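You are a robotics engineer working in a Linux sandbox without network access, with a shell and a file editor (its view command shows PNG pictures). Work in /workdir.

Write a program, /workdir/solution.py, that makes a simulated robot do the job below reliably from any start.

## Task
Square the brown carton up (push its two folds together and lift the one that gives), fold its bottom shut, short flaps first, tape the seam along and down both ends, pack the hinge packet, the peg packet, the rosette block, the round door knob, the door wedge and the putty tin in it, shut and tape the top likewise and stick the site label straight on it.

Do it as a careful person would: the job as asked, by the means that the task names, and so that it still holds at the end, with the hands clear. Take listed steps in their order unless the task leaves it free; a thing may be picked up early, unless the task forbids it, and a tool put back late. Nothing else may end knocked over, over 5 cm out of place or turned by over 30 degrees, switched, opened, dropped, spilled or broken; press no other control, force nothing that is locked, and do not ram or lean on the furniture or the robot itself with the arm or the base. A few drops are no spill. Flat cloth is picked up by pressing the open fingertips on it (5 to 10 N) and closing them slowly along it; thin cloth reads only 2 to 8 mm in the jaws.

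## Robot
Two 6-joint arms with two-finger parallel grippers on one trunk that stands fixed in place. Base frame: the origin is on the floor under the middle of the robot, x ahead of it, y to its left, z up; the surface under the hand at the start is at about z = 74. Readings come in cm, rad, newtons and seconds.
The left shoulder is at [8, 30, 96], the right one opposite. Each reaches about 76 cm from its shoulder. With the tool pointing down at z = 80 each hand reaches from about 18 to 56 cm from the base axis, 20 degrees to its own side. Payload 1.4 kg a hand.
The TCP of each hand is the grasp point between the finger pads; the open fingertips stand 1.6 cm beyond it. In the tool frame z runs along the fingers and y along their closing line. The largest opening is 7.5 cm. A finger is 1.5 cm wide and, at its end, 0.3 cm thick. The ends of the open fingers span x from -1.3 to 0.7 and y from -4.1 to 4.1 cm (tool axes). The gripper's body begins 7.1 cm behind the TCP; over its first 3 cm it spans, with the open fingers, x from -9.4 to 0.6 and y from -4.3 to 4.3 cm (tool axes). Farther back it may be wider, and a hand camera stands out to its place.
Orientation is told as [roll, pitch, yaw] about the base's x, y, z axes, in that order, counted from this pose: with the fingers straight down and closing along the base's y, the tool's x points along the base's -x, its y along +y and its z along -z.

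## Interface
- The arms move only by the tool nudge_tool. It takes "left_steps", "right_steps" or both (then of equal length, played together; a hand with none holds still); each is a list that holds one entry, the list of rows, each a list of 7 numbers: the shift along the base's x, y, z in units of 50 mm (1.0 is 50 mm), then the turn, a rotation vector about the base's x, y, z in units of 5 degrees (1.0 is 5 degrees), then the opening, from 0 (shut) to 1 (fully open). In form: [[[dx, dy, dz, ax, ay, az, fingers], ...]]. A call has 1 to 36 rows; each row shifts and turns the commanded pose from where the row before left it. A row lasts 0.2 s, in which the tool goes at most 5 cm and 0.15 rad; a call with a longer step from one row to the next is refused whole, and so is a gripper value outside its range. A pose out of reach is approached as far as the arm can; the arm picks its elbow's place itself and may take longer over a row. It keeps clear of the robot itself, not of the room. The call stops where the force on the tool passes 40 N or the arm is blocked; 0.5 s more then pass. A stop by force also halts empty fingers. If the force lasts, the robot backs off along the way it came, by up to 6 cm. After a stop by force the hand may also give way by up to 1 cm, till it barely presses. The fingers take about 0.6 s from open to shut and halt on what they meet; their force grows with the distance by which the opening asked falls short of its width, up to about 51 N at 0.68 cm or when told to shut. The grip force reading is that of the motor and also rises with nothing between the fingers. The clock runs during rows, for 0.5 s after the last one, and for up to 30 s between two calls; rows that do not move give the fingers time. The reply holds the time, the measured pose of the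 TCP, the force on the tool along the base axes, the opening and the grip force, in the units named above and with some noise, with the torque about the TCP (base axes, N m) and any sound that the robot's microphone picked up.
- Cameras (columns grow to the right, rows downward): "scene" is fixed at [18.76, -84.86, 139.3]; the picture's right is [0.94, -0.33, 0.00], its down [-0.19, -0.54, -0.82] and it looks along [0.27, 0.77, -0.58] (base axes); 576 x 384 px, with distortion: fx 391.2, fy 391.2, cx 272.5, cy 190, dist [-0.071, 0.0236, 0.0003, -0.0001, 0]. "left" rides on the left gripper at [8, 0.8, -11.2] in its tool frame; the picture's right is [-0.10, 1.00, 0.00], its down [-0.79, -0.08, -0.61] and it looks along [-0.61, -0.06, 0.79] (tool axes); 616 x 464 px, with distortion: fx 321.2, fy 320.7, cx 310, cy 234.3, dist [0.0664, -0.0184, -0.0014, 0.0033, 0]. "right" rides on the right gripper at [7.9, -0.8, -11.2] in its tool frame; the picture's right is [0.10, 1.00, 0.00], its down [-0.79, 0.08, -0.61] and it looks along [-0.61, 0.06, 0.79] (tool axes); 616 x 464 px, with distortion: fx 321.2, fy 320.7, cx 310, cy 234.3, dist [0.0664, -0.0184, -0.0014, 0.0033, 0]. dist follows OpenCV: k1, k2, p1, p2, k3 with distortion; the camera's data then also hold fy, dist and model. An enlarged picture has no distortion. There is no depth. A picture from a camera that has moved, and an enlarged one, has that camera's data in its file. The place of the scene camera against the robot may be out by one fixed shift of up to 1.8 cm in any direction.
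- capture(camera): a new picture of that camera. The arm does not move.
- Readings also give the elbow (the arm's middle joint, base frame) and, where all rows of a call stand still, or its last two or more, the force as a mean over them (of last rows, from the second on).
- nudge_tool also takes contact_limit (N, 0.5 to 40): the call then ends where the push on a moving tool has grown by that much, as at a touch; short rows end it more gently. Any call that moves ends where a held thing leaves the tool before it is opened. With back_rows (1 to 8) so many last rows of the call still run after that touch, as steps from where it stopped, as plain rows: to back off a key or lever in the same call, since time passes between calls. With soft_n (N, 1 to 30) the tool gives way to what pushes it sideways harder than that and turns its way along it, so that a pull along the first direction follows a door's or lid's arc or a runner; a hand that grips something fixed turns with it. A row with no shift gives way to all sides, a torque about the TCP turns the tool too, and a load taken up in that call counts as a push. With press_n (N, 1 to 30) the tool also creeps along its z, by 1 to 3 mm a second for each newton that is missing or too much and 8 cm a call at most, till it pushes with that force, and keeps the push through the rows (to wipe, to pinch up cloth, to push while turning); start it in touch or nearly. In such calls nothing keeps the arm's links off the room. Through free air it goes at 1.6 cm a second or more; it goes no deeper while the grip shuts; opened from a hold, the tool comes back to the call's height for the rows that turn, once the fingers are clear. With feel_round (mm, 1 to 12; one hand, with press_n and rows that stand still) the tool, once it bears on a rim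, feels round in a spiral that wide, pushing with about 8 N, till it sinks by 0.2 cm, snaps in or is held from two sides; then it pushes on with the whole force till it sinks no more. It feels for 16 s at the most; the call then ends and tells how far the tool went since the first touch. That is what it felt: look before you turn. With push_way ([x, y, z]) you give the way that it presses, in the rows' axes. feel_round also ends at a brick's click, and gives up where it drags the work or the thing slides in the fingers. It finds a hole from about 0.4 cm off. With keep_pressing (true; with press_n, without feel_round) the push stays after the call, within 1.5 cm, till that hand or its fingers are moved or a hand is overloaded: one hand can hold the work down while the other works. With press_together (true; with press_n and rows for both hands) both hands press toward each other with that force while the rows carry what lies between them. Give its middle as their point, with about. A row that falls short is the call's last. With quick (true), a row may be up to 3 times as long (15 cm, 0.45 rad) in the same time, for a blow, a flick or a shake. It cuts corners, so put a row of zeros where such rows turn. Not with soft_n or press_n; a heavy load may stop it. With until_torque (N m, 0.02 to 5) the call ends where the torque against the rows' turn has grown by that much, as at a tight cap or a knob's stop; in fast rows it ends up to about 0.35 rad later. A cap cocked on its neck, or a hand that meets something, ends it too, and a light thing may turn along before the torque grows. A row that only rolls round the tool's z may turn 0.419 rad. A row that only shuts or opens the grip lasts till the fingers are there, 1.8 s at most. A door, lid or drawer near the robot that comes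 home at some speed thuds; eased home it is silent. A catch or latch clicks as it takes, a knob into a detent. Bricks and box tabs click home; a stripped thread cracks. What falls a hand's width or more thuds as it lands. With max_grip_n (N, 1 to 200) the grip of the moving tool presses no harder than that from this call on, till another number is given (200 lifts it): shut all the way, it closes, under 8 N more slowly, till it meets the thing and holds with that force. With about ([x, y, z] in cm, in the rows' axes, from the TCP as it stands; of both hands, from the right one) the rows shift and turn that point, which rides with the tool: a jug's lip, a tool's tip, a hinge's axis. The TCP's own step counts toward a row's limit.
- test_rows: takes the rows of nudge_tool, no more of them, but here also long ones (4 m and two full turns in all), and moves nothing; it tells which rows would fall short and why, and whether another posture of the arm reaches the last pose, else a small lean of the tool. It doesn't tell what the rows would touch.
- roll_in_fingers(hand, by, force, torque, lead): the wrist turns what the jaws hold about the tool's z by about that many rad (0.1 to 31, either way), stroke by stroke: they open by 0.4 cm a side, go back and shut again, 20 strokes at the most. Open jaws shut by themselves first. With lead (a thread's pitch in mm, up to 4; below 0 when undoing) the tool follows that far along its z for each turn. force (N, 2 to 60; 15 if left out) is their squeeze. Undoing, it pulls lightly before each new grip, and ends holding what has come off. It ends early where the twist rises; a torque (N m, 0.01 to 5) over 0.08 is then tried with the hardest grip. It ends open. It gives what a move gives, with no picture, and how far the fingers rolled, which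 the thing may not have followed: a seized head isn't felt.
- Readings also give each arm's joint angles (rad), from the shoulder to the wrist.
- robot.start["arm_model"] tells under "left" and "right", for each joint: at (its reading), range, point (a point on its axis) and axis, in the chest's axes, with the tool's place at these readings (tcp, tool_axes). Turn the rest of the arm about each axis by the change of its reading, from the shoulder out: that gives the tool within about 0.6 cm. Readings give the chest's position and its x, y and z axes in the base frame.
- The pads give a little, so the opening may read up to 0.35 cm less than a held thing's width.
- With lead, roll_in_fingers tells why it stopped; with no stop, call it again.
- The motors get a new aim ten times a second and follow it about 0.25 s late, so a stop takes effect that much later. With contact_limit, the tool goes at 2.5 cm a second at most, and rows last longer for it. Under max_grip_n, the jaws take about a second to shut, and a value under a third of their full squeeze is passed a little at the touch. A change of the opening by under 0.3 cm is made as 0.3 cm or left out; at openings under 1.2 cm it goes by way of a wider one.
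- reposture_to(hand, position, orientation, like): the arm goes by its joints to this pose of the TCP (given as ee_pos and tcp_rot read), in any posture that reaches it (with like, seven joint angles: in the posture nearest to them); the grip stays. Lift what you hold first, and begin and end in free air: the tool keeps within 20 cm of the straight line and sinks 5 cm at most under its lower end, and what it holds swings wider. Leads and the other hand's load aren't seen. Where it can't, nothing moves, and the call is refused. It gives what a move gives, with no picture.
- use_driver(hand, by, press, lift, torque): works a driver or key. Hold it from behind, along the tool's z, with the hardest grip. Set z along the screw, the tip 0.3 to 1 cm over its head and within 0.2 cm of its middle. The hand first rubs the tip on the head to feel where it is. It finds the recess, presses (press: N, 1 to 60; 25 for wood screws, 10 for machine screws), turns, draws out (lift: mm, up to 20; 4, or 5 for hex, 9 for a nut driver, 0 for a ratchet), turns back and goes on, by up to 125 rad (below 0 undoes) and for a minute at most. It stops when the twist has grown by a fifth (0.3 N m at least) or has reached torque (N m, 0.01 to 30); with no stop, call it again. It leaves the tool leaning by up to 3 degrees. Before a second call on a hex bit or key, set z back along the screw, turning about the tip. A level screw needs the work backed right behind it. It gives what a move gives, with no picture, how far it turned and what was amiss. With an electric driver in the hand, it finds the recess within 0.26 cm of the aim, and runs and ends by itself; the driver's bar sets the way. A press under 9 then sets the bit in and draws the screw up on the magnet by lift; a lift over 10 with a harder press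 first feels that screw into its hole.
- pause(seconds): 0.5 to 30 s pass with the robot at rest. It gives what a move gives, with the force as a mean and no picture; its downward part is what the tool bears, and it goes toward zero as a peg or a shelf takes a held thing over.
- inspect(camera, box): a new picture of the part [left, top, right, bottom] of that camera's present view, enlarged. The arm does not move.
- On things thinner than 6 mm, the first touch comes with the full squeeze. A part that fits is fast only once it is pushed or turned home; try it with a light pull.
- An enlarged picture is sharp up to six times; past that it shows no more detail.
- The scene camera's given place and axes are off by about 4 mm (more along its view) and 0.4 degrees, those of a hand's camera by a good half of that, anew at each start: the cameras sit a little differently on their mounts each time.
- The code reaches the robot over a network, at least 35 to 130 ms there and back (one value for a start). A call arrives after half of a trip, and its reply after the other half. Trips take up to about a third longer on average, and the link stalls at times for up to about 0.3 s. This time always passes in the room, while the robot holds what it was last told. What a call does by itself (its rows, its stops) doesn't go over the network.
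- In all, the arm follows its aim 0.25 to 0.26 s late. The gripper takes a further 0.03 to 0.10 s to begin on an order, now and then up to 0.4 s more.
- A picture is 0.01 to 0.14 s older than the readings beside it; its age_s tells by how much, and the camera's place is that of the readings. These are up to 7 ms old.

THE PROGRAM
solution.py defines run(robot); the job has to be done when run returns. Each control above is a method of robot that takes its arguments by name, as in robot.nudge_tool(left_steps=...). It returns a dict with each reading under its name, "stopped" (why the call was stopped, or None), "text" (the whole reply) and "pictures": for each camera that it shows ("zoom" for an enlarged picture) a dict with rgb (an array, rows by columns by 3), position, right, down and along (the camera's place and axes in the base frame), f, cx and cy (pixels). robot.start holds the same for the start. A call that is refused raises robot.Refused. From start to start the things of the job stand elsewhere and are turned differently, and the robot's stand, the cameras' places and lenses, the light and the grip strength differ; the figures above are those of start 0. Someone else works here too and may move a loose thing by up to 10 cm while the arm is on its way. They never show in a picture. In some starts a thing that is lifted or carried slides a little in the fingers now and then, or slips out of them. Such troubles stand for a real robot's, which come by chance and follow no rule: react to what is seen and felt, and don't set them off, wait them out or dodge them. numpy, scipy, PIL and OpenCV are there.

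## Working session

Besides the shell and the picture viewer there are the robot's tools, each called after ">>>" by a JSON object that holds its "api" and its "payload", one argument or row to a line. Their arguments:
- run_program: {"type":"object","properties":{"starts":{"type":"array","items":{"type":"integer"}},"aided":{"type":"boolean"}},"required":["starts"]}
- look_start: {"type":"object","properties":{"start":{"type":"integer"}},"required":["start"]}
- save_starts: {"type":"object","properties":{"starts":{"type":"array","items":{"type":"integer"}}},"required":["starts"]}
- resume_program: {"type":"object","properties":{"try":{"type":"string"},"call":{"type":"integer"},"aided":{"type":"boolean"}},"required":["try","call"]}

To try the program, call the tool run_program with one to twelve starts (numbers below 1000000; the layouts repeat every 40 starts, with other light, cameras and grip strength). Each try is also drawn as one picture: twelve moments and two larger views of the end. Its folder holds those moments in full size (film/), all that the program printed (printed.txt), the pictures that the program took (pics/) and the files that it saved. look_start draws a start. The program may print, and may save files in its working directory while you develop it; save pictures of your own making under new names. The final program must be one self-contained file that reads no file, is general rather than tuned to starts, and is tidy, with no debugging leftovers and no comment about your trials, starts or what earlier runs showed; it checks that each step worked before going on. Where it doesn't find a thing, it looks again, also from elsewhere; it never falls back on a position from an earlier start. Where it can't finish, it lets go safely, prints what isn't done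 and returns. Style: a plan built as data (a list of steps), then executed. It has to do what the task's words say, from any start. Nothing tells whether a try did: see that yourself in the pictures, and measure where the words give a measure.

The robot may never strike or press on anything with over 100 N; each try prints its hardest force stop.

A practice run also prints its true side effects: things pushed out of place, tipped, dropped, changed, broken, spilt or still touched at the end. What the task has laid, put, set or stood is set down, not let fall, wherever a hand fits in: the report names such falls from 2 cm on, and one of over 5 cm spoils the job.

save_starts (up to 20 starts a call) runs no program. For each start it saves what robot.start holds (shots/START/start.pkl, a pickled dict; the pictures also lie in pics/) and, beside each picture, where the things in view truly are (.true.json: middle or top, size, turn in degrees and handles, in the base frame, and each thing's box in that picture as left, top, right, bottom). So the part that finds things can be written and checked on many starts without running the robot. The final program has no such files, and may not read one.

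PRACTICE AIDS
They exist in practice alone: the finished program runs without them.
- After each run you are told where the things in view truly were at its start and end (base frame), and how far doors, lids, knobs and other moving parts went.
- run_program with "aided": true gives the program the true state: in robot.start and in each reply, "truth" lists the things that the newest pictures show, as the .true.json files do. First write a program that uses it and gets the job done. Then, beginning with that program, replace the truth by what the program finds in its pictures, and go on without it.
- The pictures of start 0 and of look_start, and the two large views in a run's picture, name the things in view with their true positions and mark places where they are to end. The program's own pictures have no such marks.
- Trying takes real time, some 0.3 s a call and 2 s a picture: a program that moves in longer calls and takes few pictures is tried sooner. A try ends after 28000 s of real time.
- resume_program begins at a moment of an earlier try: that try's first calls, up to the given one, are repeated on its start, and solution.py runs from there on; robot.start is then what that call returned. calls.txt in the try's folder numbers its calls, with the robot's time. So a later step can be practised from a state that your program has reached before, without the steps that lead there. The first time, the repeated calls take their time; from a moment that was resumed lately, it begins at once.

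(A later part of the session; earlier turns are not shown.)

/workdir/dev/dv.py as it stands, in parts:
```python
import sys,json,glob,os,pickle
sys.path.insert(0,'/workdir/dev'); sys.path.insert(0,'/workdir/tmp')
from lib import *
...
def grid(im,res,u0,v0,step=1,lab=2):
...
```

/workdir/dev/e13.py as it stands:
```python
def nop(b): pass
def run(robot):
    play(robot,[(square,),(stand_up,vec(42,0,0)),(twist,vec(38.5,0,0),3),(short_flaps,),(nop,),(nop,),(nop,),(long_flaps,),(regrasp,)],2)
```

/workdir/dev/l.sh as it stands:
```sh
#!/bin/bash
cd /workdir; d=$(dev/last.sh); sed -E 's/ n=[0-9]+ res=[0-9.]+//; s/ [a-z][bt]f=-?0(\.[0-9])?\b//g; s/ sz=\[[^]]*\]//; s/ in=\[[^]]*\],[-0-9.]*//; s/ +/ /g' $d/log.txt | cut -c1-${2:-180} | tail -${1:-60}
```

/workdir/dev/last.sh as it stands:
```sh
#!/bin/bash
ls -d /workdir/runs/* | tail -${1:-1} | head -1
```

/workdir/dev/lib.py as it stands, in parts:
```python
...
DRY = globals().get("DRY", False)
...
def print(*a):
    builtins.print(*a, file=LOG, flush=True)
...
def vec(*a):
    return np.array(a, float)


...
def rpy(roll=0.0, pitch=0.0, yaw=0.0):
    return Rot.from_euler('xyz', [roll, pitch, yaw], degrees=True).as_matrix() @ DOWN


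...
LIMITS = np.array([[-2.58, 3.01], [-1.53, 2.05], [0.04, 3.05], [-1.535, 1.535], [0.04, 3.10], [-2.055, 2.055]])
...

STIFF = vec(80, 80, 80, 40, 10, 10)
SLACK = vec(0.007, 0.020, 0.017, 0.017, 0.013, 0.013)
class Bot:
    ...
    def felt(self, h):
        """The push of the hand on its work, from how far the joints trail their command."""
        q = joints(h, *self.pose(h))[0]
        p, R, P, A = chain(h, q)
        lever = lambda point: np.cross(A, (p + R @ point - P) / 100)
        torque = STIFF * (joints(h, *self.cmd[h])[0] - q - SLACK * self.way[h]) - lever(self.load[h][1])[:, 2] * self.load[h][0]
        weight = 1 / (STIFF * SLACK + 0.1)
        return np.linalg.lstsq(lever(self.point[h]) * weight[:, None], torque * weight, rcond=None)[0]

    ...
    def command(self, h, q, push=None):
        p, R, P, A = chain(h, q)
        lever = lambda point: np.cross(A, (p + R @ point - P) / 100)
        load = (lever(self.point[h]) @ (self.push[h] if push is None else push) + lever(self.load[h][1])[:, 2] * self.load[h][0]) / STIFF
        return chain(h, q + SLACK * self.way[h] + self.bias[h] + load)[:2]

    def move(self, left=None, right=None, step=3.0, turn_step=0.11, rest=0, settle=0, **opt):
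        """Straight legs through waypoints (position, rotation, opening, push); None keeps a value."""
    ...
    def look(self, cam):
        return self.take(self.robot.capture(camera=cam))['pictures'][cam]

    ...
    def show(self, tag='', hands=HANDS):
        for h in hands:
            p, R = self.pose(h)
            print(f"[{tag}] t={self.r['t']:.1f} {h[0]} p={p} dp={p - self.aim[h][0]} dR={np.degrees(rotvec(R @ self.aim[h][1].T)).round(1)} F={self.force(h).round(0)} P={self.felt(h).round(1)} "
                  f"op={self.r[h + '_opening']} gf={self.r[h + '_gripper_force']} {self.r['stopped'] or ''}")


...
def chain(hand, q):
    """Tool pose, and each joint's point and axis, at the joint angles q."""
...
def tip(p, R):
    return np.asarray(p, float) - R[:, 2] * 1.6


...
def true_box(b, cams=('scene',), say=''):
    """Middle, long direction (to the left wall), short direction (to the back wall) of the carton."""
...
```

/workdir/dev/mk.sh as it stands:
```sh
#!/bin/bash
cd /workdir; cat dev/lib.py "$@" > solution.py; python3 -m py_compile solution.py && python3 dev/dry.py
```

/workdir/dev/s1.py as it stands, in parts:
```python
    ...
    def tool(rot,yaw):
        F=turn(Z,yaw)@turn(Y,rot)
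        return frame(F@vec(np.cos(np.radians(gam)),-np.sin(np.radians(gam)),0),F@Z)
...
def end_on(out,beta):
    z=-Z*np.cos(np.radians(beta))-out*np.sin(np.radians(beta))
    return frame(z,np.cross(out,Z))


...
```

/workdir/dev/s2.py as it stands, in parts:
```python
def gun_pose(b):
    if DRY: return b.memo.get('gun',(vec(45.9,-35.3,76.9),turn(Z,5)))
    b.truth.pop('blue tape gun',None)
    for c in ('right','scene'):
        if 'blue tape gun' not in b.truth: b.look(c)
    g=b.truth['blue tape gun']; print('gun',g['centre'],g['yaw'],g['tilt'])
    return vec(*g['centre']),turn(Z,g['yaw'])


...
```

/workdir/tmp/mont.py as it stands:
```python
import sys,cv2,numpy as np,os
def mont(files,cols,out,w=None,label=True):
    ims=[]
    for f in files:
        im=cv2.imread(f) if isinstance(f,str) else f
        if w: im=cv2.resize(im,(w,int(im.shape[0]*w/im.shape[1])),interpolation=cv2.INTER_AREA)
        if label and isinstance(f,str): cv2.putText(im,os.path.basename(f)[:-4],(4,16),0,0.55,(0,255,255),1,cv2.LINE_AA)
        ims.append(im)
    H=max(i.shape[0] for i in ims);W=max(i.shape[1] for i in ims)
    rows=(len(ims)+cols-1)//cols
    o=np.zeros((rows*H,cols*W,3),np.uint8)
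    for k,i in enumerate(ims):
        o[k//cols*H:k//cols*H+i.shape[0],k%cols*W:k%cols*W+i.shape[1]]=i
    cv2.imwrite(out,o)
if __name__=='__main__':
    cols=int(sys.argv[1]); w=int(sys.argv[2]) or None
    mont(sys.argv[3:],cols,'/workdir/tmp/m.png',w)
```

>>> {"api": "resume_program", "payload": {
  "try": "039_start0",
  "call": 77,
  "aided": true
}}

```text
start 0: the program crashed; ended at 200 s after 27 calls; force stops 0; side effects: site carton back bottom is still touched; picture: runs/040_start0/film.png
truly, at the start (base frame, cm): brown carton middle [43.5, 4.0, 74.2], turned -90.0 degrees; hinge packet middle [35.1, 28.1, 75.4], turned -179.0 degrees; brown carton inside top [39.0, 4.0, 82.8], turned -90.0 degrees; peg packet middle [32.9, 41.0, 75.7], turned -21.0 degrees; rosette block middle [62.6, 12.4, 75.2], turned -23.0 degrees; round door knob middle [46.6, 30.4, 75.9], turned 103.0 degrees; door wedge middle [59.4, 23.2, 75.5], turned -88.0 degrees; putty tin middle [63.4, 35.5, 75.7], turned -34.0 degrees; site label middle [42.0, -50.0, 81.5], turned -90.0 degrees; brown carton back bottom flap middle [34.1, -13.0, 75.2], turned to 0.0 degrees (shut 90.0, open 0.0); brown carton front bottom flap middle [34.1, 4.0, 74.2], turned to 0.0 degrees (shut 90.0, open 0.0); brown carton left bottom flap middle [34.5, 7.5, 74.9], turned to 0.0 degrees (shut 90.0, open 0.0); brown carton right bottom flap middle [34.5, -16.5, 74.5], turned to -0.0 degrees (shut 90.0, open 0.0); brown carton back wall middle [43.5, -13.0, 75.2], turned to 178.0 degrees (shut 90.0, open 0.0); brown carton left wall middle [43.5, 7.5, 74.9], turned to 2.0 degrees (shut 90.0, open 0.0); brown carton right wall middle [43.5, -16.5, 74.5], turned to 2.0 degrees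 (shut 90.0, open 0.0)
truly, at the end (base frame, cm): brown carton middle [25.2, -4.9, 87.9], turned -70.0 degrees; brown carton inside top [33.4, -1.8, 92.3], turned -70.0 degrees; rosette block middle [62.7, 12.4, 75.2], turned -22.0 degrees; door wedge middle [59.4, 23.2, 75.5], turned -88.0 degrees; site label middle [42.0, -50.0, 81.5], turned -90.0 degrees; brown carton back bottom flap middle [43.6, 1.4, 96.6], turned to -26.4 degrees (shut 90.0, open 0.0); brown carton back wall middle [41.8, 0.3, 87.7], turned to 92.3 degrees (shut 90.0, open 0.0); brown carton left bottom flap middle [30.7, 5.3, 92.1], turned to 91.3 degrees (shut 90.0, open 0.0); brown carton left wall middle [29.4, 9.2, 87.3], turned to 87.7 degrees (shut 90.0, open 0.0); brown carton front bottom flap middle [28.5, -3.4, 95.5], turned to 53.5 degrees (shut 90.0, open 0.0); brown carton back top flap middle [43.1, 0.4, 78.5], turned to -19.0 degrees (shut 90.0, open 0.0); brown carton right bottom flap middle [36.3, -9.4, 92.8], turned to 90.0 degrees (shut 90.0, open 0.0); brown carton right wall middle [37.7, -13.7, 88.3], turned to 87.7 degrees (shut 90.0, open 0.0); brown carton left top flap middle [29.4, 8.9, 78.4], turned to -1.1 degrees (shut 90.0, open 0.0); brown carton right top flap middle [37.6, -14.1, 79.3], turned to 0.1 degrees (shut 90.0, open 0.0); brown carton front top flap middle [25.5, -5.2, 78.6], turned to 3.5 degrees (shut 90.0, open 0.0)
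truly, parts that move: brown carton back bottom flap turns from 90 (shut) to 0 (open) degrees: 0 at the start, -26.4 to 6.3 on the way, -26.4 at the end; brown carton front bottom flap turns from 90 (shut) to 0 (open) degrees: 0 at the start, 0 to 91 on the way, 53.5 at the end; brown carton left bottom flap turns from 90 (shut) to 0 (open) degrees: 0 at the start, 0 to 154.4 on the way, 91.3 at the end; brown carton right bottom flap turns from 90 (shut) to 0 (open) degrees: -0 at the start, -0 to 151.9 on the way, 90 at the end; brown carton back wall turns from 90 (shut) to 0 (open) degrees: 178 at the start, 87.8 to 178 on the way, 92.3 at the end; brown carton left wall turns from 90 (shut) to 0 (open) degrees: 2 at the start, 2 to 92.2 on the way, 87.7 at the end; brown carton right wall turns from 90 (shut) to 0 (open) degrees: 2 at the start, 2 to 92.2 on the way, 87.7 at the end; brown carton left top flap turns from 90 (shut) to 0 (open) degrees: 0 at the start, -1.1 to 0 on the way, -1.1 at the end
Traceback (most recent call last):
  File "solution.py", line 608, in run
    play(robot,[(square,),(stand_up,vec(42,0,0)),(twist,vec(38.5,0,0),3),(short_flaps,),(nop,),(nop,),(nop,),(long_flaps,),(regrasp,)],2)
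    ~~~~^^^^^^^^^^^^^^^^^^^^^^^^^^^^^^^^^^^^^^^^^^^^^^^^^^^^^^^^^^^^^^^^^^^^^^^^^^^^^^^^^^^^^^^^^^^^^^^^^^^^^^^^^^^^^^^^^^^^^^^^^^^^^^^^^
  File "solution.py", line 427, in play
    step(b, *args)
    ~~~~^^^^^^^^^^
  File "solution.py", line 558, in regrasp
    take_gun(b,rpy(0,-35,0))
    ~~~~~~~~^^^^^^^^^^^^^^^^
  File "solution.py", line 548, in take_gun
    o,G=gun_pose(b)
        ~~~~~~~~^^^
  File "solution.py", line 543, in gun_pose
    g=b.truth['blue tape gun']; print('gun',g['centre'],g['yaw'],g['tilt'])
      ~~~~~~~^^^^^^^^^^^^^^^^^
KeyError: 'blue tape gun'
```

```bash
cd /workdir && dev/l.sh 60 170 | sed -E 's/ op=.*//; s/ dR=\[[^]]*\]//; s/ F=\[[^]]*\]//; s/ t=[0-9.]+ / /'
```

```text
 !! taken || stopped: None
resumed /workdir/runs/039_start0/state.pkl 172.8 0.31
<start> m=[38.77 -0.05 87.62] a=94/0.00 s=2/-0.00 th=88 btf=1 fbf=1 lbf=91 rbf=90
[pre] l p=[44.62 1.71 98.31] dp=[-0.4 0.2 -0.64] P=[ 0.5 -0.2 1.1]
[pre] r p=[27.75 -0.31 99.59] dp=[-0.79 -0.26 -0.44] P=[2. 1.9 0.1]
<pre> m=[39.01 -0.01 87.62] a=95/0.00 s=3/0.00 th=88 btf=1 fbf=1 lbf=91 rbf=90
[22] l p=[44.23 0.8 98.47] dp=[ 0.2 -0.64 -0.46] P=[-13.4 3.5 2.5]
[22] r p=[32.38 -2.02 98.65] dp=[ 0.48 -1.46 -1. ] P=[11.8 7.8 -4.6]
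<22> m=[39.49 -1.24 87.61] a=101/-0.00 s=8/-0.00 th=88 bbf=6 fbf=22 lbf=91 rbf=90
[44] l p=[44.41 0.86 98.44] dp=[ 0.38 -0.58 -0.49] P=[-11.1 3.8 2.6]
[44] r p=[33.68 -1.88 97.78] dp=[-0.5 -0.51 -0.63] P=[ 9.7 3.8 -6.6]
<44> m=[39.68 -1.22 87.62] a=101/0.00 s=8/-0.00 th=88 bbf=6 fbf=44 ftf=-1 lbf=91 rbf=90
[66] l p=[44.59 2.18 98.43] dp=[ 0.64 -0.46 -0.5 ] P=[-7.8 4.2 2.6]
[66] r p=[34.97 -2.94 96.77] dp=[-0.81 0.44 0.29] P=[ 4.8 -0.4 -6.9]
<66> m=[39.99 -1.37 87.6 ] a=104/-0.00 s=16/-0.00 th=92 bbf=6 fbf=61 ftf=-1 lbf=91 rbf=90
[90] l p=[44.72 4.72 98.53] dp=[ 0.89 0.29 -0.4 ] P=[-4. 1.5 1.1]
[90] r p=[36.89 -4.93 94.56] dp=[0.33 0.56 0.63] P=[-1.3 -1.7 -9.7]
<90> m=[40.33 -0.4 87.6 ] a=110/-0.00 s=22/-0.00 th=92 bbf=3 fbf=90 ftf=2 lbf=91 rbf=90
[anchor] l p=[ 44.67 3.95 100.03] dp=[ 0.08 0.47 -0.42] P=[-0.3 -0.6 1. ]
[anchor] r p=[38.74 -4.62 93.79] dp=[ 2.18 0.87 -0.14] P=[ -9.2 -10.2 -23.2]
<anchor> m=[40.1 -0.48 87.58] a=110/-0.00 s=22/-0.00 th=92 bbf=2 fbf=90 ftf=3 lbf=91 rbf=90
[22] l p=[40.2 1.94 98.68] dp=[-1.95 -1.38 -1.37] P=[-8.7 3.8 0.6]
[22] r p=[39.49 -6.78 91.54] dp=[ 2.93 -1.29 -2.39] P=[ -7.3 -8.1 -15. ]
<22> m=[35.91 -2.59 87.52] a=107/-0.00 s=18/0.01 th=91 bbf=4 btf=-5 fbf=91 lbf=99 rbf=110
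[44] l p=[39.34 2.13 97.86] dp=[-0.65 -1.67 -0.92] P=[-10.6 7.5 -2.3]
[44] r p=[39.1 -6.85 91.34] dp=[ 2.54 -1.36 -2.59] P=[ -7.7 -7.3 -14.9]
<44> m=[35.4 -2.75 87.43] a=107/-0.00 s=18/0.01 th=91 bbf=6 btf=-8 fbf=91 lbf=99 rbf=111
[66] l p=[38.17 5.16 97.41] dp=[-0.35 -2.01 0.63] P=[-6.1 7.2 -4.7]
[66] r p=[38.7 -6.97 90.72] dp=[ 2.14 -1.48 -3.21] P=[ -9.9 -8. -12.8]
<66> m=[34.37 -2.66 87.42] a=106/-0.00 s=18/0.02 th=92 bbf=2 btf=-7 fbf=91 lbf=97 rbf=117
[85] l p=[39.34 6.13 97.28] dp=[ 1.22 -3.21 2.44] P=[-7.6 10.4 -7.5]
[85] r p=[38.61 -6.85 90.75] dp=[ 2.05 -1.36 -3.18] P=[-11.3 -8.7 -12.3]
<85> m=[34.35 -2.66 87.41] a=106/-0.00 s=19/0.02 th=92 bbf=-5 btf=-8 fbf=91 lbf=97 rbf=117
[hold] l p=[41.33 7.39 95.48] dp=[ 3.25 -1.95 1.15] P=[-16.3 14.9 -13.6]
[hold] r p=[37.31 -6.66 90.97] dp=[ 0.75 -1.17 -2.96] P=[-5.9 -3.8 -2.5]
<hold> m=[32.82 -2.76 87.49] a=106/-0.02 s=18/-0.01 th=92 bbf=-25 btf=-19 fbf=91 lbf=96 rbf=117
[alone] l p=[41.35 8.14 95.2 ] dp=[ 3.27 -1.2 0.87] P=[-14.2 11.1 -16. ]
[alone] r p=[ 29.98 -28.02 99.92] dp=[-0.02 -0.02 -0.08] P=[0.5 0.1 0. ]
<alone> m=[33.52 -2.26 87.79] a=110/-0.04 s=18/-0.01 th=88 bbf=-26 btf=-19 fbf=54 ftf=4 lbf=91 ltf=-1 rbf=90
== 7 long_flaps done at t=199.4
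```

```bash
cd /workdir && cat dev/dv.py && cat > tmp/kp.py <<'E'
import sys; sys.path.insert(0,'/workdir/dev')
from dv import *
import glob, builtins
rows=[]
for f in sorted(glob.glob('/workdir/runs/0[3-4]*/rec.txt')):
    for l in open(f):
        w=l.split()
        if len(w)<25: continue
        v=np.array(w[1:],float); h=w[0]
        qc,q,F,M,way=v[:6],v[6:12],v[12:15],v[15:18],v[18:24]
        p,R,P,A=chain(h,q)
        tau=-(np.cross(A,(p-P)/100)@F+A@M)
        rows.append((qc-q,tau))
D=np.array([r[0] for r in rows]); T=np.array([r[1] for r in rows])
import matplotlib; matplotlib.use('Agg'); import matplotlib.pyplot as plt
fig,ax=plt.subplots(2,3,figsize=(13,7))
for j in range(6):
    a=ax.flat[j]; a.plot(D[:,j],T[:,j],'.',ms=3); x=np.array([D[:,j].min(),D[:,j].max()]); a.plot(x,x*STIFF[j],'r'); a.grid()
    builtins.print(j,np.polyfit(D[:,j],T[:,j],1))
plt.savefig('/workdir/tmp/m.png',dpi=80)
E
python3 tmp/kp.py
```

```text
import sys,json,glob,os,pickle
sys.path.insert(0,'/workdir/dev'); sys.path.insert(0,'/workdir/tmp')
from lib import *
from builtins import print
from mont import mont
def load(f):
    p=json.load(open(f[:-4]+'.json')); p['rgb']=cv2.imread(f)[...,::-1].copy()
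    for k in ('position','right','down','along'): p[k]=np.array(p[k])
    return p
def grid(im,res,u0,v0,step=1,lab=2):
    im=np.ascontiguousarray(im[...,::-1])
    o=im.copy()
    for k in range(-200,200,step):
        x=int(round((k-u0)/res)); y=int(round((v0-k)/res))
        if 0<=x<im.shape[1]:
            cv2.line(o,(x,0),(x,im.shape[0]),(0,255,0),1)
            if k%lab==0: cv2.putText(im,str(k),(x+1,10),0,0.35,(0,255,255),1); cv2.putText(o,str(k),(x+1,10),0,0.35,(0,255,255),1)
        if 0<=y<im.shape[0]:
            cv2.line(o,(0,y),(im.shape[1],y),(0,255,0),1)
            if k%lab==0: cv2.putText(im,str(k),(1,y-1),0,0.35,(0,255,255),1); cv2.putText(o,str(k),(1,y-1),0,0.35,(0,255,255),1)
    return cv2.addWeighted(im,0.75,o,0.25,0)Traceback (most recent call last):
  File "/workdir/tmp/kp.py", line 15, in <module>
    import matplotlib; matplotlib.use('Agg'); import matplotlib.pyplot as plt
    ^^^^^^^^^^^^^^^^^
ModuleNotFoundError: No module named 'matplotlib'
```

View /workdir/tmp/m.png

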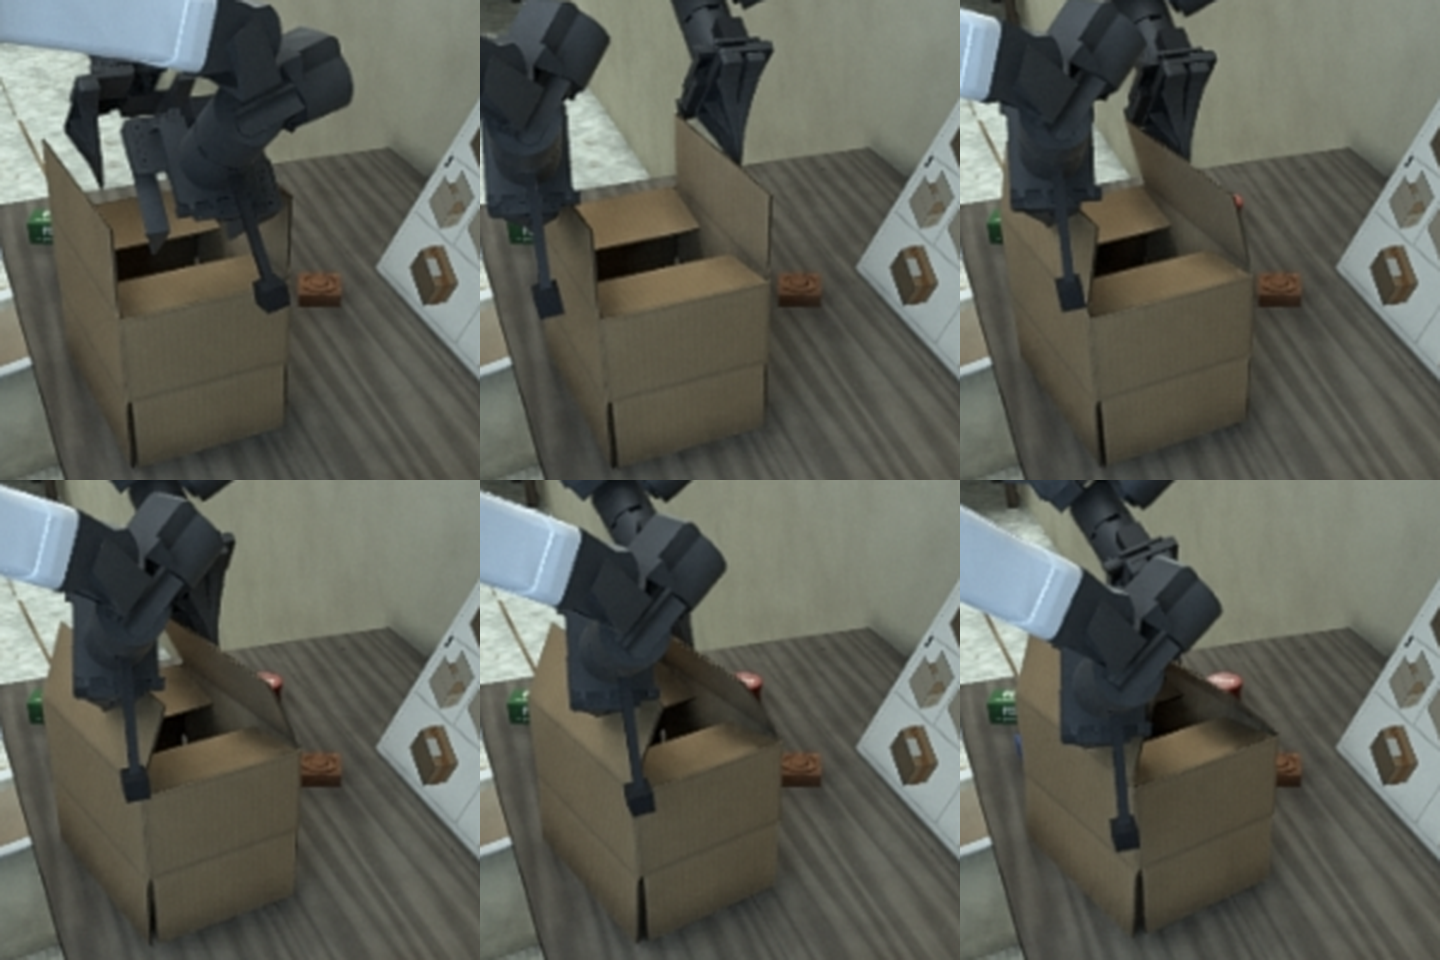

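```bash
cd /workdir && python3 - <<'E'
s=open('tmp/kp.py').read()
s=s[:s.index('import matplotlib')]+'''
im=np.full((600,1050,3),255,np.uint8)
for j in range(6):
    ox,oy=175+350*(j%3),150+300*(j//3); sx=160/np.abs(D[:,j]).max(); sy=135/np.abs(T[:,j]).max()
    cv2.line(im,(ox-165,oy),(ox+165,oy),(200,)*3); cv2.line(im,(ox,oy-140),(ox,oy+140),(200,)*3)
    x=np.abs(D[:,j]).max(); cv2.line(im,(int(ox-x*sx),int(oy+x*STIFF[j]*sy)),(int(ox+x*sx),int(oy-x*STIFF[j]*sy)),(0,0,255))
    for d,t in zip(D[:,j],T[:,j]): cv2.circle(im,(int(ox+d*sx),int(oy-t*sy)),1,(255,0,0),-1)
    cv2.putText(im,f'J{j+1} x{x:.2f} t{np.abs(T[:,j]).max():.1f}',(ox-165,oy-125),0,.45,(0,0,0))
    builtins.print(j,np.polyfit(D[:,j],T[:,j],1))
cv2.imwrite('/workdir/tmp/m.png',im)
'''
open('tmp/kp.py','w').write(s)
E
python3 tmp/kp.py; grep -n "anchor" runs/040_start0/log.txt | cut -c1-220
```

```text
0 [ 7.47 -0.08]
1 [17.2   0.34]
2 [ 0.96 -1.32]
3 [-0.38 -0.32]
4 [0.65 0.06]
5 [-0.03  0.19]
19:[anchor] t=184.6 l p=[ 44.67   3.95 100.03] dp=[ 0.08  0.47 -0.42] dR=[ 1.1 -0.   0.8] F=[-5.  3. -4.] P=[-0.3 -0.6  1. ] op=5.51 gf=0.2 
20:[anchor] t=184.6 r p=[38.74 -4.62 93.79] dp=[ 2.18  0.87 -0.14] dR=[ 2.9 -6.5  0.5] F=[ 0.  0. 19.] P=[ -9.2 -10.2 -23.2] op=0.0 gf=37.3 
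21:<anchor> m=[40.1  -0.48 87.58] a=110/-0.00 s=22/-0.00 th=92 bbf=2 fbf=90 ftf=3 lbf=91 ltf=-0 rbf=90 rtf=0
```

View /workdir/tmp/m.png

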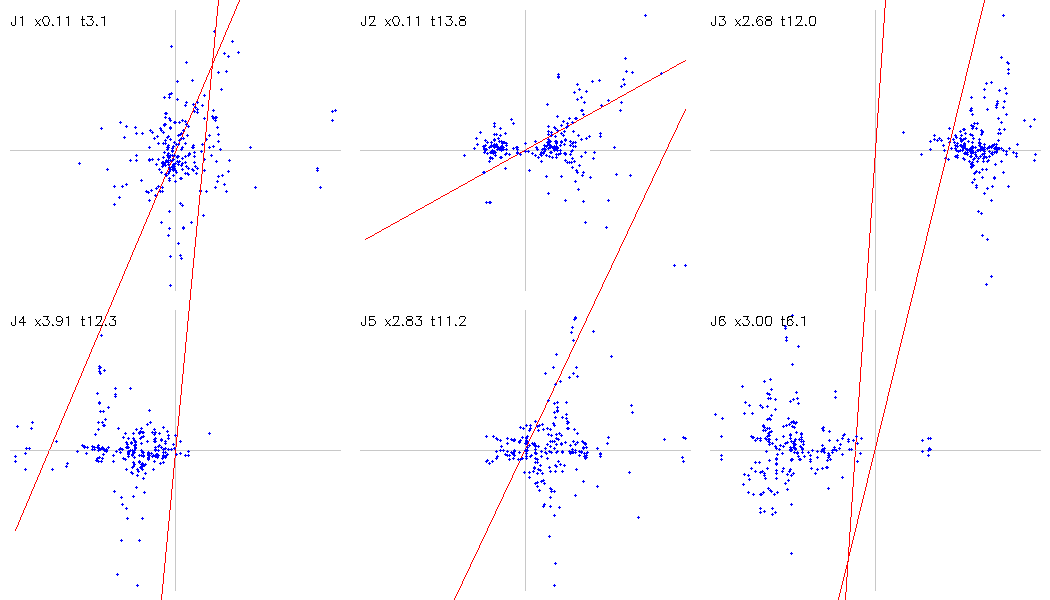

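```bash
cd /workdir && sed -i 's/qc,q,F,M,way=.*/qc,q,F,M,way=v[:6],v[[6,7,9,10,11,12]],v[13:16],v[16:19],v[19:25]/' tmp/kp.py && python3 tmp/kp.py
```

```text
0 [73.68 -0.02]
1 [43.19  0.25]
2 [60.77  0.26]
3 [ 8.45 -0.06]
4 [ 9.13 -0.01]
5 [ 7.21 -0.01]
```

View /workdir/tmp/m.png

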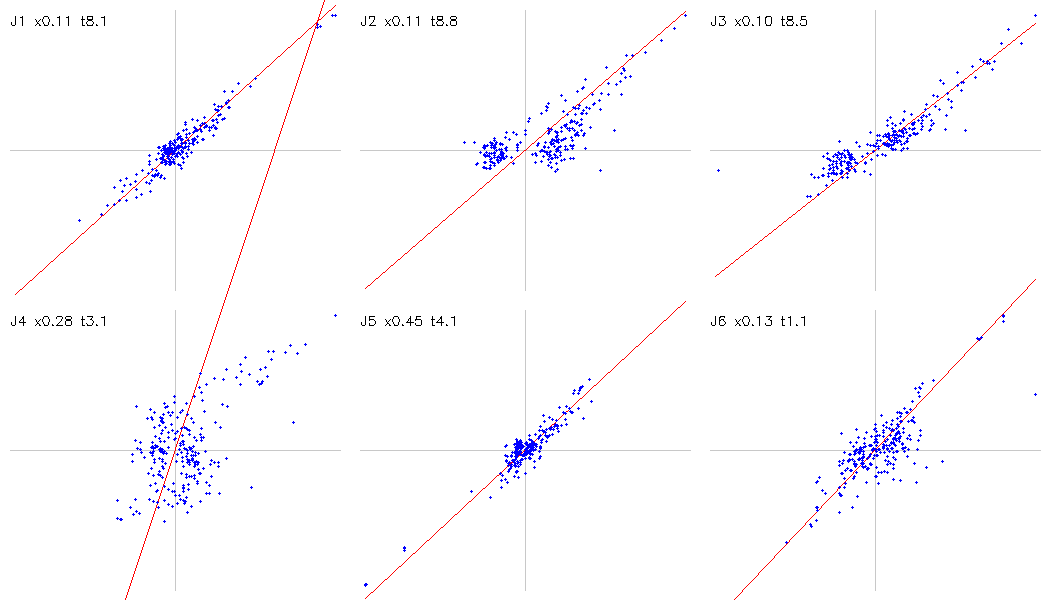

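```bash
cd /workdir && cat > tmp/kp2.py <<'E'
import sys; sys.path.insert(0,'/workdir/dev')
from dv import *
import glob
rows=[]
for f in sorted(glob.glob('/workdir/runs/0[3-4]*/rec.txt')):
    for l in open(f):
        w=l.split()
        if len(w)<26: continue
        v=np.array(w[1:],float); h=w[0]
        qc,q,F,M,way=v[:6],v[[6,7,9,10,11,12]],v[13:16],v[16:19],v[19:25]
        p,R,P,A=chain(h,q)
        J=np.cross(A,(p+R[:,2]*1.0-P)/100)
        d=qc-q-SLACK*way
        i=[0,1,2]
        f3=np.linalg.lstsq(J[i],(STIFF*d)[i],rcond=None)[0]
        rows.append((f.split('/')[-2][:3],h,d[3],J[3]@f3,d[4],J[4]@f3,-J[3]@F,f3,F,way[3]))
big=sorted(rows,key=lambda r:-abs(r[3]))[:40:2]
for r in big: print(r[0],r[1][0],'d4 %.3f tau4 %.2f (read %.2f) k=%.0f | d5 %.3f tau5 %.2f'%(r[2],r[3],r[6],r[3]/r[2],r[4],r[5]),r[7].round(0),-r[8].round(0))
free=[r for r in rows if np.linalg.norm(r[7])<2.5]
for s in (1,-1):
    v=np.array([r[2] for r in free if r[9]*s>.9]); print(s,len(v),np.percentile(v,[10,50,90]).round(4).tolist())
E
python3 tmp/kp2.py
```

```text
031 l d4 0.117 tau4 -11.32 (read -1.01) k=-97 | d5 -0.037 tau5 0.53 [ 44. -29.   4.] [ 3. -1.  4.]
035 l d4 -0.037 tau4 2.52 (read 0.82) k=-69 | d5 0.002 tau5 -0.53 [-13.   3.  -0.] [-2.  2. -2.]
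040 r d4 0.244 tau4 2.20 (read 2.52) k=9 | d5 0.200 tau5 0.95 [ -1.   1. -16.] [ -0.  -0. -19.]
031 l d4 -0.000 tau4 -2.05 (read -1.11) k=4092 | d5 -0.010 tau5 0.28 [ 9. -6. -3.] [ 5. -2. -1.]
038 l d4 0.230 tau4 1.87 (read 2.15) k=8 | d5 0.019 tau5 0.27 [ -3.  -0. -10.] [ -4.  -1. -11.]
033 l d4 -0.020 tau4 -1.78 (read -1.25) k=90 | d5 -0.326 tau5 -2.71 [  4. -21.  -5.] [  2. -21.  -3.]
040 r d4 0.170 tau4 1.71 (read 2.40) k=10 | d5 0.100 tau5 0.28 [ -3.   0. -10.] [ -2.  -2. -16.]
034 l d4 -0.013 tau4 -1.71 (read -1.02) k=134 | d5 -0.326 tau5 -2.63 [  4. -21.  -5.] [  1. -21.  -4.]
036 l d4 0.060 tau4 -1.62 (read -1.09) k=-27 | d5 -0.021 tau5 0.02 [ 6. -4.  0.] [ 4. -1.  3.]
037 r d4 0.037 tau4 1.60 (read 1.58) k=44 | d5 0.139 tau5 1.37 [ -3. -10.  -2.] [ -2.  -8. -11.]
040 r d4 0.165 tau4 1.53 (read 2.18) k=9 | d5 0.129 tau5 0.56 [ -1.   1. -12.] [ -0.   1. -18.]
038 l d4 0.007 tau4 -1.47 (read -1.27) k=-226 | d5 0.008 tau5 0.34 [ 7. -3. -0.] [ 5. -1.  2.]
035 r d4 0.010 tau4 -1.41 (read 0.62) k=-147 | d5 -0.003 tau5 0.07 [ 4. -4. -1.] [-2.  2. -1.]
034 l d4 0.019 tau4 -1.40 (read -0.13) k=-73 | d5 0.002 tau5 -0.12 [ 6. -2. -2.] [ 1. -0.  1.]
036 l d4 0.027 tau4 -1.37 (read -1.49) k=-51 | d5 0.030 tau5 0.29 [ 6. -1. -1.] [ 5. -2.  2.]
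038 l d4 0.218 tau4 1.33 (read 2.82) k=6 | d5 0.002 tau5 0.19 [-2. -2. -8.] [-8.  4. -9.]
030 r d4 -0.007 tau4 -1.24 (read -1.21) k=182 | d5 -0.038 tau5 -0.32 [ 4.  4. -3.] [ 3.  5. -1.]
039 l d4 0.185 tau4 1.24 (read 2.41) k=7 | d5 -0.026 tau5 -0.10 [-4. -2. -6.] [-7.  4. -7.]
038 r d4 0.019 tau4 1.16 (read -0.41) k=63 | d5 0.071 tau5 0.67 [-2. -5. -1.] [ 3. -2. -4.]
040 r d4 -0.019 tau4 -1.14 (read -0.83) k=60 | d5 0.018 tau5 0.21 [ 4.  5. -1.] [3. 2. 1.]
1 32 [-0.0052, 0.0087, 0.0232]
-1 27 [-0.0229, -0.0084, 0.0164]
```

```bash
cd /workdir && cat > tmp/kp2.py <<'E'
import sys; sys.path.insert(0,'/workdir/dev')
from dv import *
import glob
rows=[]
for f in sorted(glob.glob('/workdir/runs/0[1-4]*/rec.txt')):
    for l in open(f):
        w=l.split()
        if len(w)<26: continue
        v=np.array(w[1:],float); h=w[0]
        qc,q,F,M,way=v[:6],v[[6,7,9,10,11,12]],v[13:16],v[16:19],v[19:25]
        p,R,P,A=chain(h,q)
        J=np.cross(A,(p-P)/100)
        tau=-(J@F+A@M)
        rows.append((f.split('/')[-2][:3],h,qc[3],q[3],tau[3],way[3],np.linalg.norm(F)))
rows=[r for r in rows if r[6]>9]
rows.sort(key=lambda r:r[4])
for r in rows[:12]+rows[12:-24:12]+rows[-24::2]: print(r[0],r[1][0],'qc %.2f q %.2f d %.3f tau %.2f way %.0f F %.0f'%(r[2],r[3],r[2]-r[3],r[4],r[5],r[6]))
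E
python3 tmp/kp2.py
```

```text
024 r qc 1.25 q 1.39 d -0.135 tau -2.60 way -1 F 13
018 r qc 1.25 q 1.40 d -0.152 tau -2.35 way -1 F 13
018 r qc 1.27 q 1.37 d -0.094 tau -2.22 way -0 F 11
028 r qc 0.60 q 0.67 d -0.070 tau -1.91 way 1 F 13
034 r qc 0.25 q 0.34 d -0.096 tau -1.61 way 1 F 23
030 r qc 0.25 q 0.34 d -0.093 tau -1.60 way 1 F 23
033 r qc 0.25 q 0.35 d -0.100 tau -1.57 way 1 F 23
025 r qc 0.24 q 0.34 d -0.101 tau -1.51 way 1 F 25
014 r qc 0.02 q 0.15 d -0.132 tau -1.50 way 1 F 23
037 r qc 0.34 q 0.41 d -0.072 tau -1.49 way -1 F 10
038 r qc 0.38 q 0.45 d -0.062 tau -1.45 way -1 F 9
028 r qc 0.25 q 0.35 d -0.100 tau -1.45 way 1 F 23
040 r qc 0.54 q 0.61 d -0.068 tau -1.41 way 1 F 11
018 l qc 0.57 q 0.60 d -0.034 tau -1.17 way -1 F 22
014 r qc 0.04 q 0.10 d -0.056 tau -1.06 way 1 F 12
028 l qc 0.57 q 0.60 d -0.030 tau -0.92 way -1 F 21
015 l qc 0.55 q 0.58 d -0.029 tau -0.79 way -1 F 20
016 l qc 0.57 q 0.61 d -0.032 tau -0.72 way -1 F 14
017 l qc 0.56 q 0.59 d -0.038 tau -0.64 way -1 F 11
017 l qc 0.51 q 0.54 d -0.037 tau -0.57 way -1 F 12
016 l qc 0.60 q 0.62 d -0.022 tau -0.49 way -1 F 13
016 l qc 0.60 q 0.62 d -0.025 tau -0.43 way -1 F 11
017 r qc 0.78 q 0.79 d -0.018 tau -0.38 way 1 F 20
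038 r qc 0.99 q 0.95 d 0.040 tau -0.28 way 1 F 9
017 r qc 0.79 q 0.79 d 0.001 tau -0.21 way 1 F 10
036 l qc 0.82 q 0.86 d -0.039 tau -0.14 way -1 F 10
016 r qc 0.07 q 0.08 d -0.005 tau -0.05 way 1 F 20
030 r qc 0.34 q 0.36 d -0.022 tau 0.01 way -1 F 13
022 r qc 0.96 q 0.94 d 0.019 tau 0.10 way -1 F 14
030 l qc -1.32 q -1.31 d -0.011 tau 0.29 way -1 F 15
040 r qc 0.29 q 0.24 d 0.048 tau 1.13 way -1 F 10
040 r qc 0.32 q 0.17 d 0.148 tau 1.51 way -1 F 18
039 r qc 0.25 q 0.14 d 0.114 tau 1.52 way -1 F 11
040 r qc 0.33 q 0.17 d 0.153 tau 1.57 way -1 F 16
040 l qc 0.86 q 0.75 d 0.107 tau 1.67 way -1 F 9
039 l qc 0.57 q 0.44 d 0.130 tau 1.73 way -1 F 13
040 l qc 0.91 q 0.79 d 0.116 tau 1.81 way 1 F 12
038 l qc 0.61 q 0.46 d 0.149 tau 1.87 way -1 F 10
040 l qc 0.86 q 0.74 d 0.114 tau 1.96 way -1 F 16
039 l qc 0.72 q 0.60 d 0.124 tau 2.14 way -1 F 12
040 l qc 0.85 q 0.66 d 0.193 tau 2.24 way -1 F 25
039 l qc 0.67 q 0.51 d 0.164 tau 2.27 way -1 F 12
040 r qc 0.34 q 0.11 d 0.227 tau 2.42 way -1 F 19
```

```bash
cd /workdir
sed -i 's/STIFF = vec(80, 80, 80, 40, 10, 10)/STIFF = vec(80, 80, 80, 11, 10, 10)/' dev/lib.py
python3 - <<'E'
s=open('/workdir/dev/lib.py').read()
s=s.replace('''        return chain(h, q + SLACK * self.way[h] + self.bias[h] + load)[:2]''','''        q = q + SLACK * self.way[h] + self.bias[h] + load
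        return chain(h, np.clip(q, LIMITS[:, 0] + 0.005, LIMITS[:, 1] - 0.005))[:2]''')
s=s.replace('''        weight = 1 / (STIFF * SLACK + 0.1)''','''        weight = 1 / (STIFF * SLACK + 0.2)''')
open('/workdir/dev/lib.py','w').write(s)
E
cat > dev/s3.py <<'E'
def long_flaps(b):
    m,a,s=true_box(b,say='start')
    s=np.cross(a,Z); top=m+5.2*Z; yaw=np.degrees(np.arctan2(s[1],s[0]))
    OP=5.5
    def spot(side,psi,r):
        c,sn=np.cos(np.radians(psi)),np.sin(np.radians(psi))
        nrm=side*c+Z*sn
        return top+side*8.6+r*(Z*c-side*sn)+nrm*.2,nrm
    load=lambda psi:np.interp(psi,[0,10,22,40,55],[0,7,11,10,7.5])
    def near(psi):
        p,nrm=spot(-s,psi,np.interp(psi,[50,90],[6.3,5.5])); R=rpy(0,np.interp(psi,[20,85],[-38,-22]),yaw)
        return tip(p-s*np.interp(psi,[0,30,80],[.9,.4,0])-a*4,R),R,1,-nrm*load(psi)
    def far(psi,r,y,beta=45):
        p,nrm=spot(s,psi,r); R=end_on(a,beta)
        return tip(p+a*y-s*OP/2,R),R,OP/7.5
    b.point['left']=far(0,5,0)[1].T@s*OP/2+vec(0,0,1.2)
    p,R,_,_=near(0); q,Q,o=far(0,5,-3,50)
    b.move(right=[(p-12*a+5*Z+8*s,),(p-14*a-2*s+3*Z,R,1),(p-10*a-3*s,),(p-2*s,),(p-.5*s,)],left=[(q+11*a+6*Z-5*s,),(q+9*a+6*Z+2*s,Q,o),(q+a*2+5*Z+2*s,),(q+2*s,),(q+.3*s,)]); b.show('pre'); true_box(b,say='pre')
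    for psi in (22,44,66,90):
        w=[near(psi-11),near(psi)]
        b.move(right=w,left=[(*far(min(psi,8),5,np.interp(psi,[50,90],[-3,3]),50),-s*(v[3]@s)) for v in w],step=1.5); b.show(str(psi)); m2,a2,s2=true_box(b,say=str(psi))
        assert DRY or a2@a>.97
    b.move(right=[(None,None,None,-22*Z)],left=[(*far(0,6.5,3,50),0*Z)]); b.show('anchor'); true_box(b,say='anchor')
    for psi in (22,44,66,85):
        w=[(*far(v,np.interp(v,[50,85],[6.5,5.9]),np.interp(v,[40,80],[3,8.5]),np.interp(v,[40,80],[50,30])),-spot(s,v,0)[1]*load(v)*1.1) for v in (psi-10,psi)]
        b.move(left=w,right=[(None,None,None,-22*Z-s*(v[3]@s)*.5) for v in w],step=1.5); b.show(str(psi)); m2,a2,s2=true_box(b,say=str(psi))
        assert DRY or a2@a>.97 and np.linalg.norm(m2-m)<2.5
    b.point['left']=vec(0,0,1.2)
    b.move(left=[(*far(90,5.9,8.5,30),-20*Z)],right=[(None,None,None,-10*Z)],step=1); b.show('hold'); true_box(b,say='hold')
    p,R=b.aim['right']
    b.move(right=[(p+Z,None,None,0*Z),(p+4*Z-4*a,),(p+4*Z-18*a-5*s,),(vec(30,-28,100),rpy())]); b.show('alone'); true_box(b,say='alone')
E
python3 - <<'E'
s=open('/workdir/dev/s2.py').read()
s=s.replace("""    b.truth.pop('blue tape gun',None)
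    for c in ('right','scene'):
        if 'blue tape gun' not in b.truth: b.look(c)
    g=b.truth['blue tape gun']""","""    old=b.truth.pop('blue tape gun',None)
    for c in ('right','scene'):
        if 'blue tape gun' not in b.truth: b.look(c)
    if 'blue tape gun' not in b.truth: print('gun unseen')
    g=b.truth.setdefault('blue tape gun',old or dict(centre=[45.9,-35.3,76.9],yaw=5.0,tilt=0))""")
open('/workdir/dev/s2.py','w').write(s)
E
dev/mk.sh dev/s1.py dev/s2.py dev/s3.py dev/e13.py
```

```text
short_flaps: margin 0.06 right [ 39.5 -18.4 103.5] [ 0.05  0.27  1.4   1.47  0.7  -1.57] body gap 28.4
dry ok, t=130
```

>>> {"api": "resume_program", "payload": {
  "try": "039_start0",
  "call": 77,
  "aided": true
}}

```text
start 0: the program crashed; ended at 185 s after 10 calls; force stops 0; side effects: site carton back bottom is still touched; site carton front bottom is still touched; picture: runs/041_start0/film.png
truly, at the start (base frame, cm): brown carton middle [43.5, 4.0, 74.2], turned -90.0 degrees; hinge packet middle [35.1, 28.1, 75.4], turned -179.0 degrees; brown carton inside top [39.0, 4.0, 82.8], turned -90.0 degrees; peg packet middle [32.9, 41.0, 75.7], turned -21.0 degrees; rosette block middle [62.6, 12.4, 75.2], turned -23.0 degrees; round door knob middle [46.6, 30.4, 75.9], turned 103.0 degrees; door wedge middle [59.4, 23.2, 75.5], turned -88.0 degrees; putty tin middle [63.4, 35.5, 75.7], turned -34.0 degrees; site label middle [42.0, -50.0, 81.5], turned -90.0 degrees; brown carton back bottom flap middle [34.1, -13.0, 75.2], turned to 0.0 degrees (shut 90.0, open 0.0); brown carton front bottom flap middle [34.1, 4.0, 74.2], turned to 0.0 degrees (shut 90.0, open 0.0); brown carton left bottom flap middle [34.5, 7.5,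 74.9], turned to 0.0 degrees (shut 90.0, open 0.0); brown carton right bottom flap middle [34.5, -16.5, 74.5], turned to -0.0 degrees (shut 90.0, open 0.0); brown carton back wall middle [43.5, -13.0, 75.2], turned to 178.0 degrees (shut 90.0, open 0.0); brown carton left wall middle [43.5, 7.5, 74.9], turned to 2.0 degrees (shut 90.0, open 0.0); brown carton right wall middle [43.5, -16.5, 74.5], turned to 2.0 degrees (shut 90.0, open 0.0)
truly, at the end (base frame, cm): brown carton middle [30.8, -0.1, 87.6], turned -77.0 degrees; brown carton inside top [39.2, 1.9, 92.1], turned -77.0 degrees; peg packet middle [32.9, 41.0, 75.7], turned -21.0 degrees; rosette block middle [62.7, 12.4, 75.2], turned -22.0 degrees; site label middle [42.0, -50.0, 81.5], turned -90.0 degrees; brown carton back bottom flap middle [47.3, 4.4, 97.0], turned to 2.7 degrees (shut 90.0, open 0.0); brown carton front bottom flap middle [34.8, 0.9, 94.0], turned to 73.2 degrees (shut 90.0, open 0.0); brown carton right bottom flap middle [40.8, -5.5, 92.3], turned to 89.9 degrees (shut 90.0, open 0.0); brown carton left bottom flap middle [37.5, 9.9, 92.2], turned to 91.3 degrees (shut 90.0, open 0.0); brown carton back wall middle [47.5, 4.5, 87.6], turned to 87.9 degrees (shut 90.0, open 0.0); brown carton right wall middle [41.9, -9.7, 87.6], turned to 92.1 degrees (shut 90.0, open 0.0); brown carton left wall middle [36.4, 14.1, 87.6], turned to 92.1 degrees (shut 90.0, open 0.0); brown carton front top flap middle [30.9, 0.0, 78.3], turned to 1.3 degrees (shut 90.0, open 0.0); brown carton right top flap middle [41.9, -9.7, 78.7], turned to 0.1 degrees (shut 90.0, open 0.0); blue tape gun middle [45.9, -35.3, 76.9], turned 5.0 degrees; carton leaflet middle [82.4, -5.0, 87.3], turned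 -90.0 degrees
truly, parts that move: brown carton back bottom flap turns from 90 (shut) to 0 (open) degrees: 0 at the start, -0.5 to 4.3 on the way, 2.7 at the end; brown carton front bottom flap turns from 90 (shut) to 0 (open) degrees: 0 at the start, 0 to 73.2 on the way, 73.2 at the end; brown carton left bottom flap turns from 90 (shut) to 0 (open) degrees: 0 at the start, 0 to 91.4 on the way, 91.3 at the end; brown carton right bottom flap turns from 90 (shut) to 0 (open) degrees: -0 at the start, -0 to 90 on the way, 89.9 at the end; brown carton back wall turns from 90 (shut) to 0 (open) degrees: 178 at the start, 87.9 to 178 on the way, 87.9 at the end; brown carton left wall turns from 90 (shut) to 0 (open) degrees: 2 at the start, 2 to 92.1 on the way, 92.1 at the end; brown carton right wall turns from 90 (shut) to 0 (open) degrees: 2 at the start, 2 to 92.1 on the way, 92.1 at the end; brown carton right top flap turns from 90 (shut) to 0 (open) degrees: 0.1 at the start, 0.1 to 0.1 on the way, 0.1 at the end
Traceback (most recent call last):
  File "solution.py", line 610, in run
    play(robot,[(square,),(stand_up,vec(42,0,0)),(twist,vec(38.5,0,0),3),(short_flaps,),(nop,),(nop,),(nop,),(long_flaps,),(regrasp,)],2)
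    ~~~~^^^^^^^^^^^^^^^^^^^^^^^^^^^^^^^^^^^^^^^^^^^^^^^^^^^^^^^^^^^^^^^^^^^^^^^^^^^^^^^^^^^^^^^^^^^^^^^^^^^^^^^^^^^^^^^^^^^^^^^^^^^^^^^^^
  File "solution.py", line 428, in play
    step(b, *args)
    ~~~~^^^^^^^^^^
  File "solution.py", line 597, in long_flaps
    b.move(right=w,left=[(*far(min(psi,8),5,np.interp(psi,[50,90],[-3,3]),50),-s*(v[3]@s)) for v in w],step=1.5); b.show(str(psi)); m2,a2,s2=true_box(b,say=str(psi))
    ~~~~~~^^^^^^^^^^^^^^^^^^^^^^^^^^^^^^^^^^^^^^^^^^^^^^^^^^^^^^^^^^^^^^^^^^^^^^^^^^^^^^^^^^^^^^^^^^^^^^^^^^^^^^
  File "solution.py", line 199, in move
    assert ok or opt.get('contact_limit'), self.r['stopped']
           ^^^^^^^^^^^^^^^^^^^^^^^^^^^^^^
AssertionError: None
```

```bash
cd /workdir && cat > dev/c.sh <<'E'
#!/bin/bash
/workdir/dev/l.sh ${1:-50} 200 | sed -E 's/ op=.*//; s/ dR=\[[^]]*\]//; s/ F=\[[^]]*\]//; s/ t=[0-9.]+ / /; s/\/-?0\.0[01]//g' | cut -c1-${2:-130}
E
chmod +x dev/c.sh; dev/c.sh
```

```text
 !! taken || stopped: None
resumed /workdir/runs/039_start0/state.pkl 172.8 0.31
<start> m=[38.76 -0.07 87.6 ] a=94 s=2 th=88 btf=1 fbf=1 lbf=91 rbf=90
[pre] l p=[45.24 -1.42 98.66] dp=[ 0.02 -0.02 -0.18] P=[-0.2 0.2 0.2]
[pre] r p=[ 27.71 -4.81 100.01] dp=[-0.16 0.01 -0.36] P=[ 0. -0.2 1.1]
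<pre> m=[38.59 -0.1 87.6 ] a=94 s=2 th=88 bbf=2 btf=1 fbf=1 ftf=1 lbf=91 rbf=90
[22] l p=[43.74 -1.93 98.7 ] dp=[-0.48 -0.46 -0.12] P=[-10.5 1.5 1.3]
[22] r p=[31.1 -5.12 99.35] dp=[-0.02 -0.52 -0.65] P=[ 9.3 1.1 -2.2]
<22> m=[38.74 -0.21 87.61] a=95 s=3 th=88 bbf=4 btf=1 fbf=25 ftf=1 lbf=91 rbf=90
[44] l p=[43.85 -1.84 98.67] dp=[-0.37 -0.37 -0.15] P=[-7.2 1.5 1.3]
[44] r p=[33.14 -4.84 97.77] dp=[-0.4 -0.4 -1.07] P=[ 6.1 0.4 -3.3]
<44> m=[38.7 -0.18 87.59] a=95 s=2 th=88 bbf=4 fbf=54 ftf=1 lbf=91 rbf=90
[66] l p=[44.65 0.84 98.61] dp=[ 0.59 -0.09 -0.2 ] P=[-5. 1.3 1.3]
[66] r p=[34.57 -4.36 96.65] dp=[-0.42 -0.02 -0.21] P=[ 3.7 0.2 -6.7]
<66> m=[39.36 1.14 87.58] a=98 s=10 th=92 bbf=4 fbf=67 lbf=91 rbf=90
 !! right hand out of reach, approached as far as the arm can: row 4 (row 4: the arm would meet the other arm; short by 2.2 cm and
```

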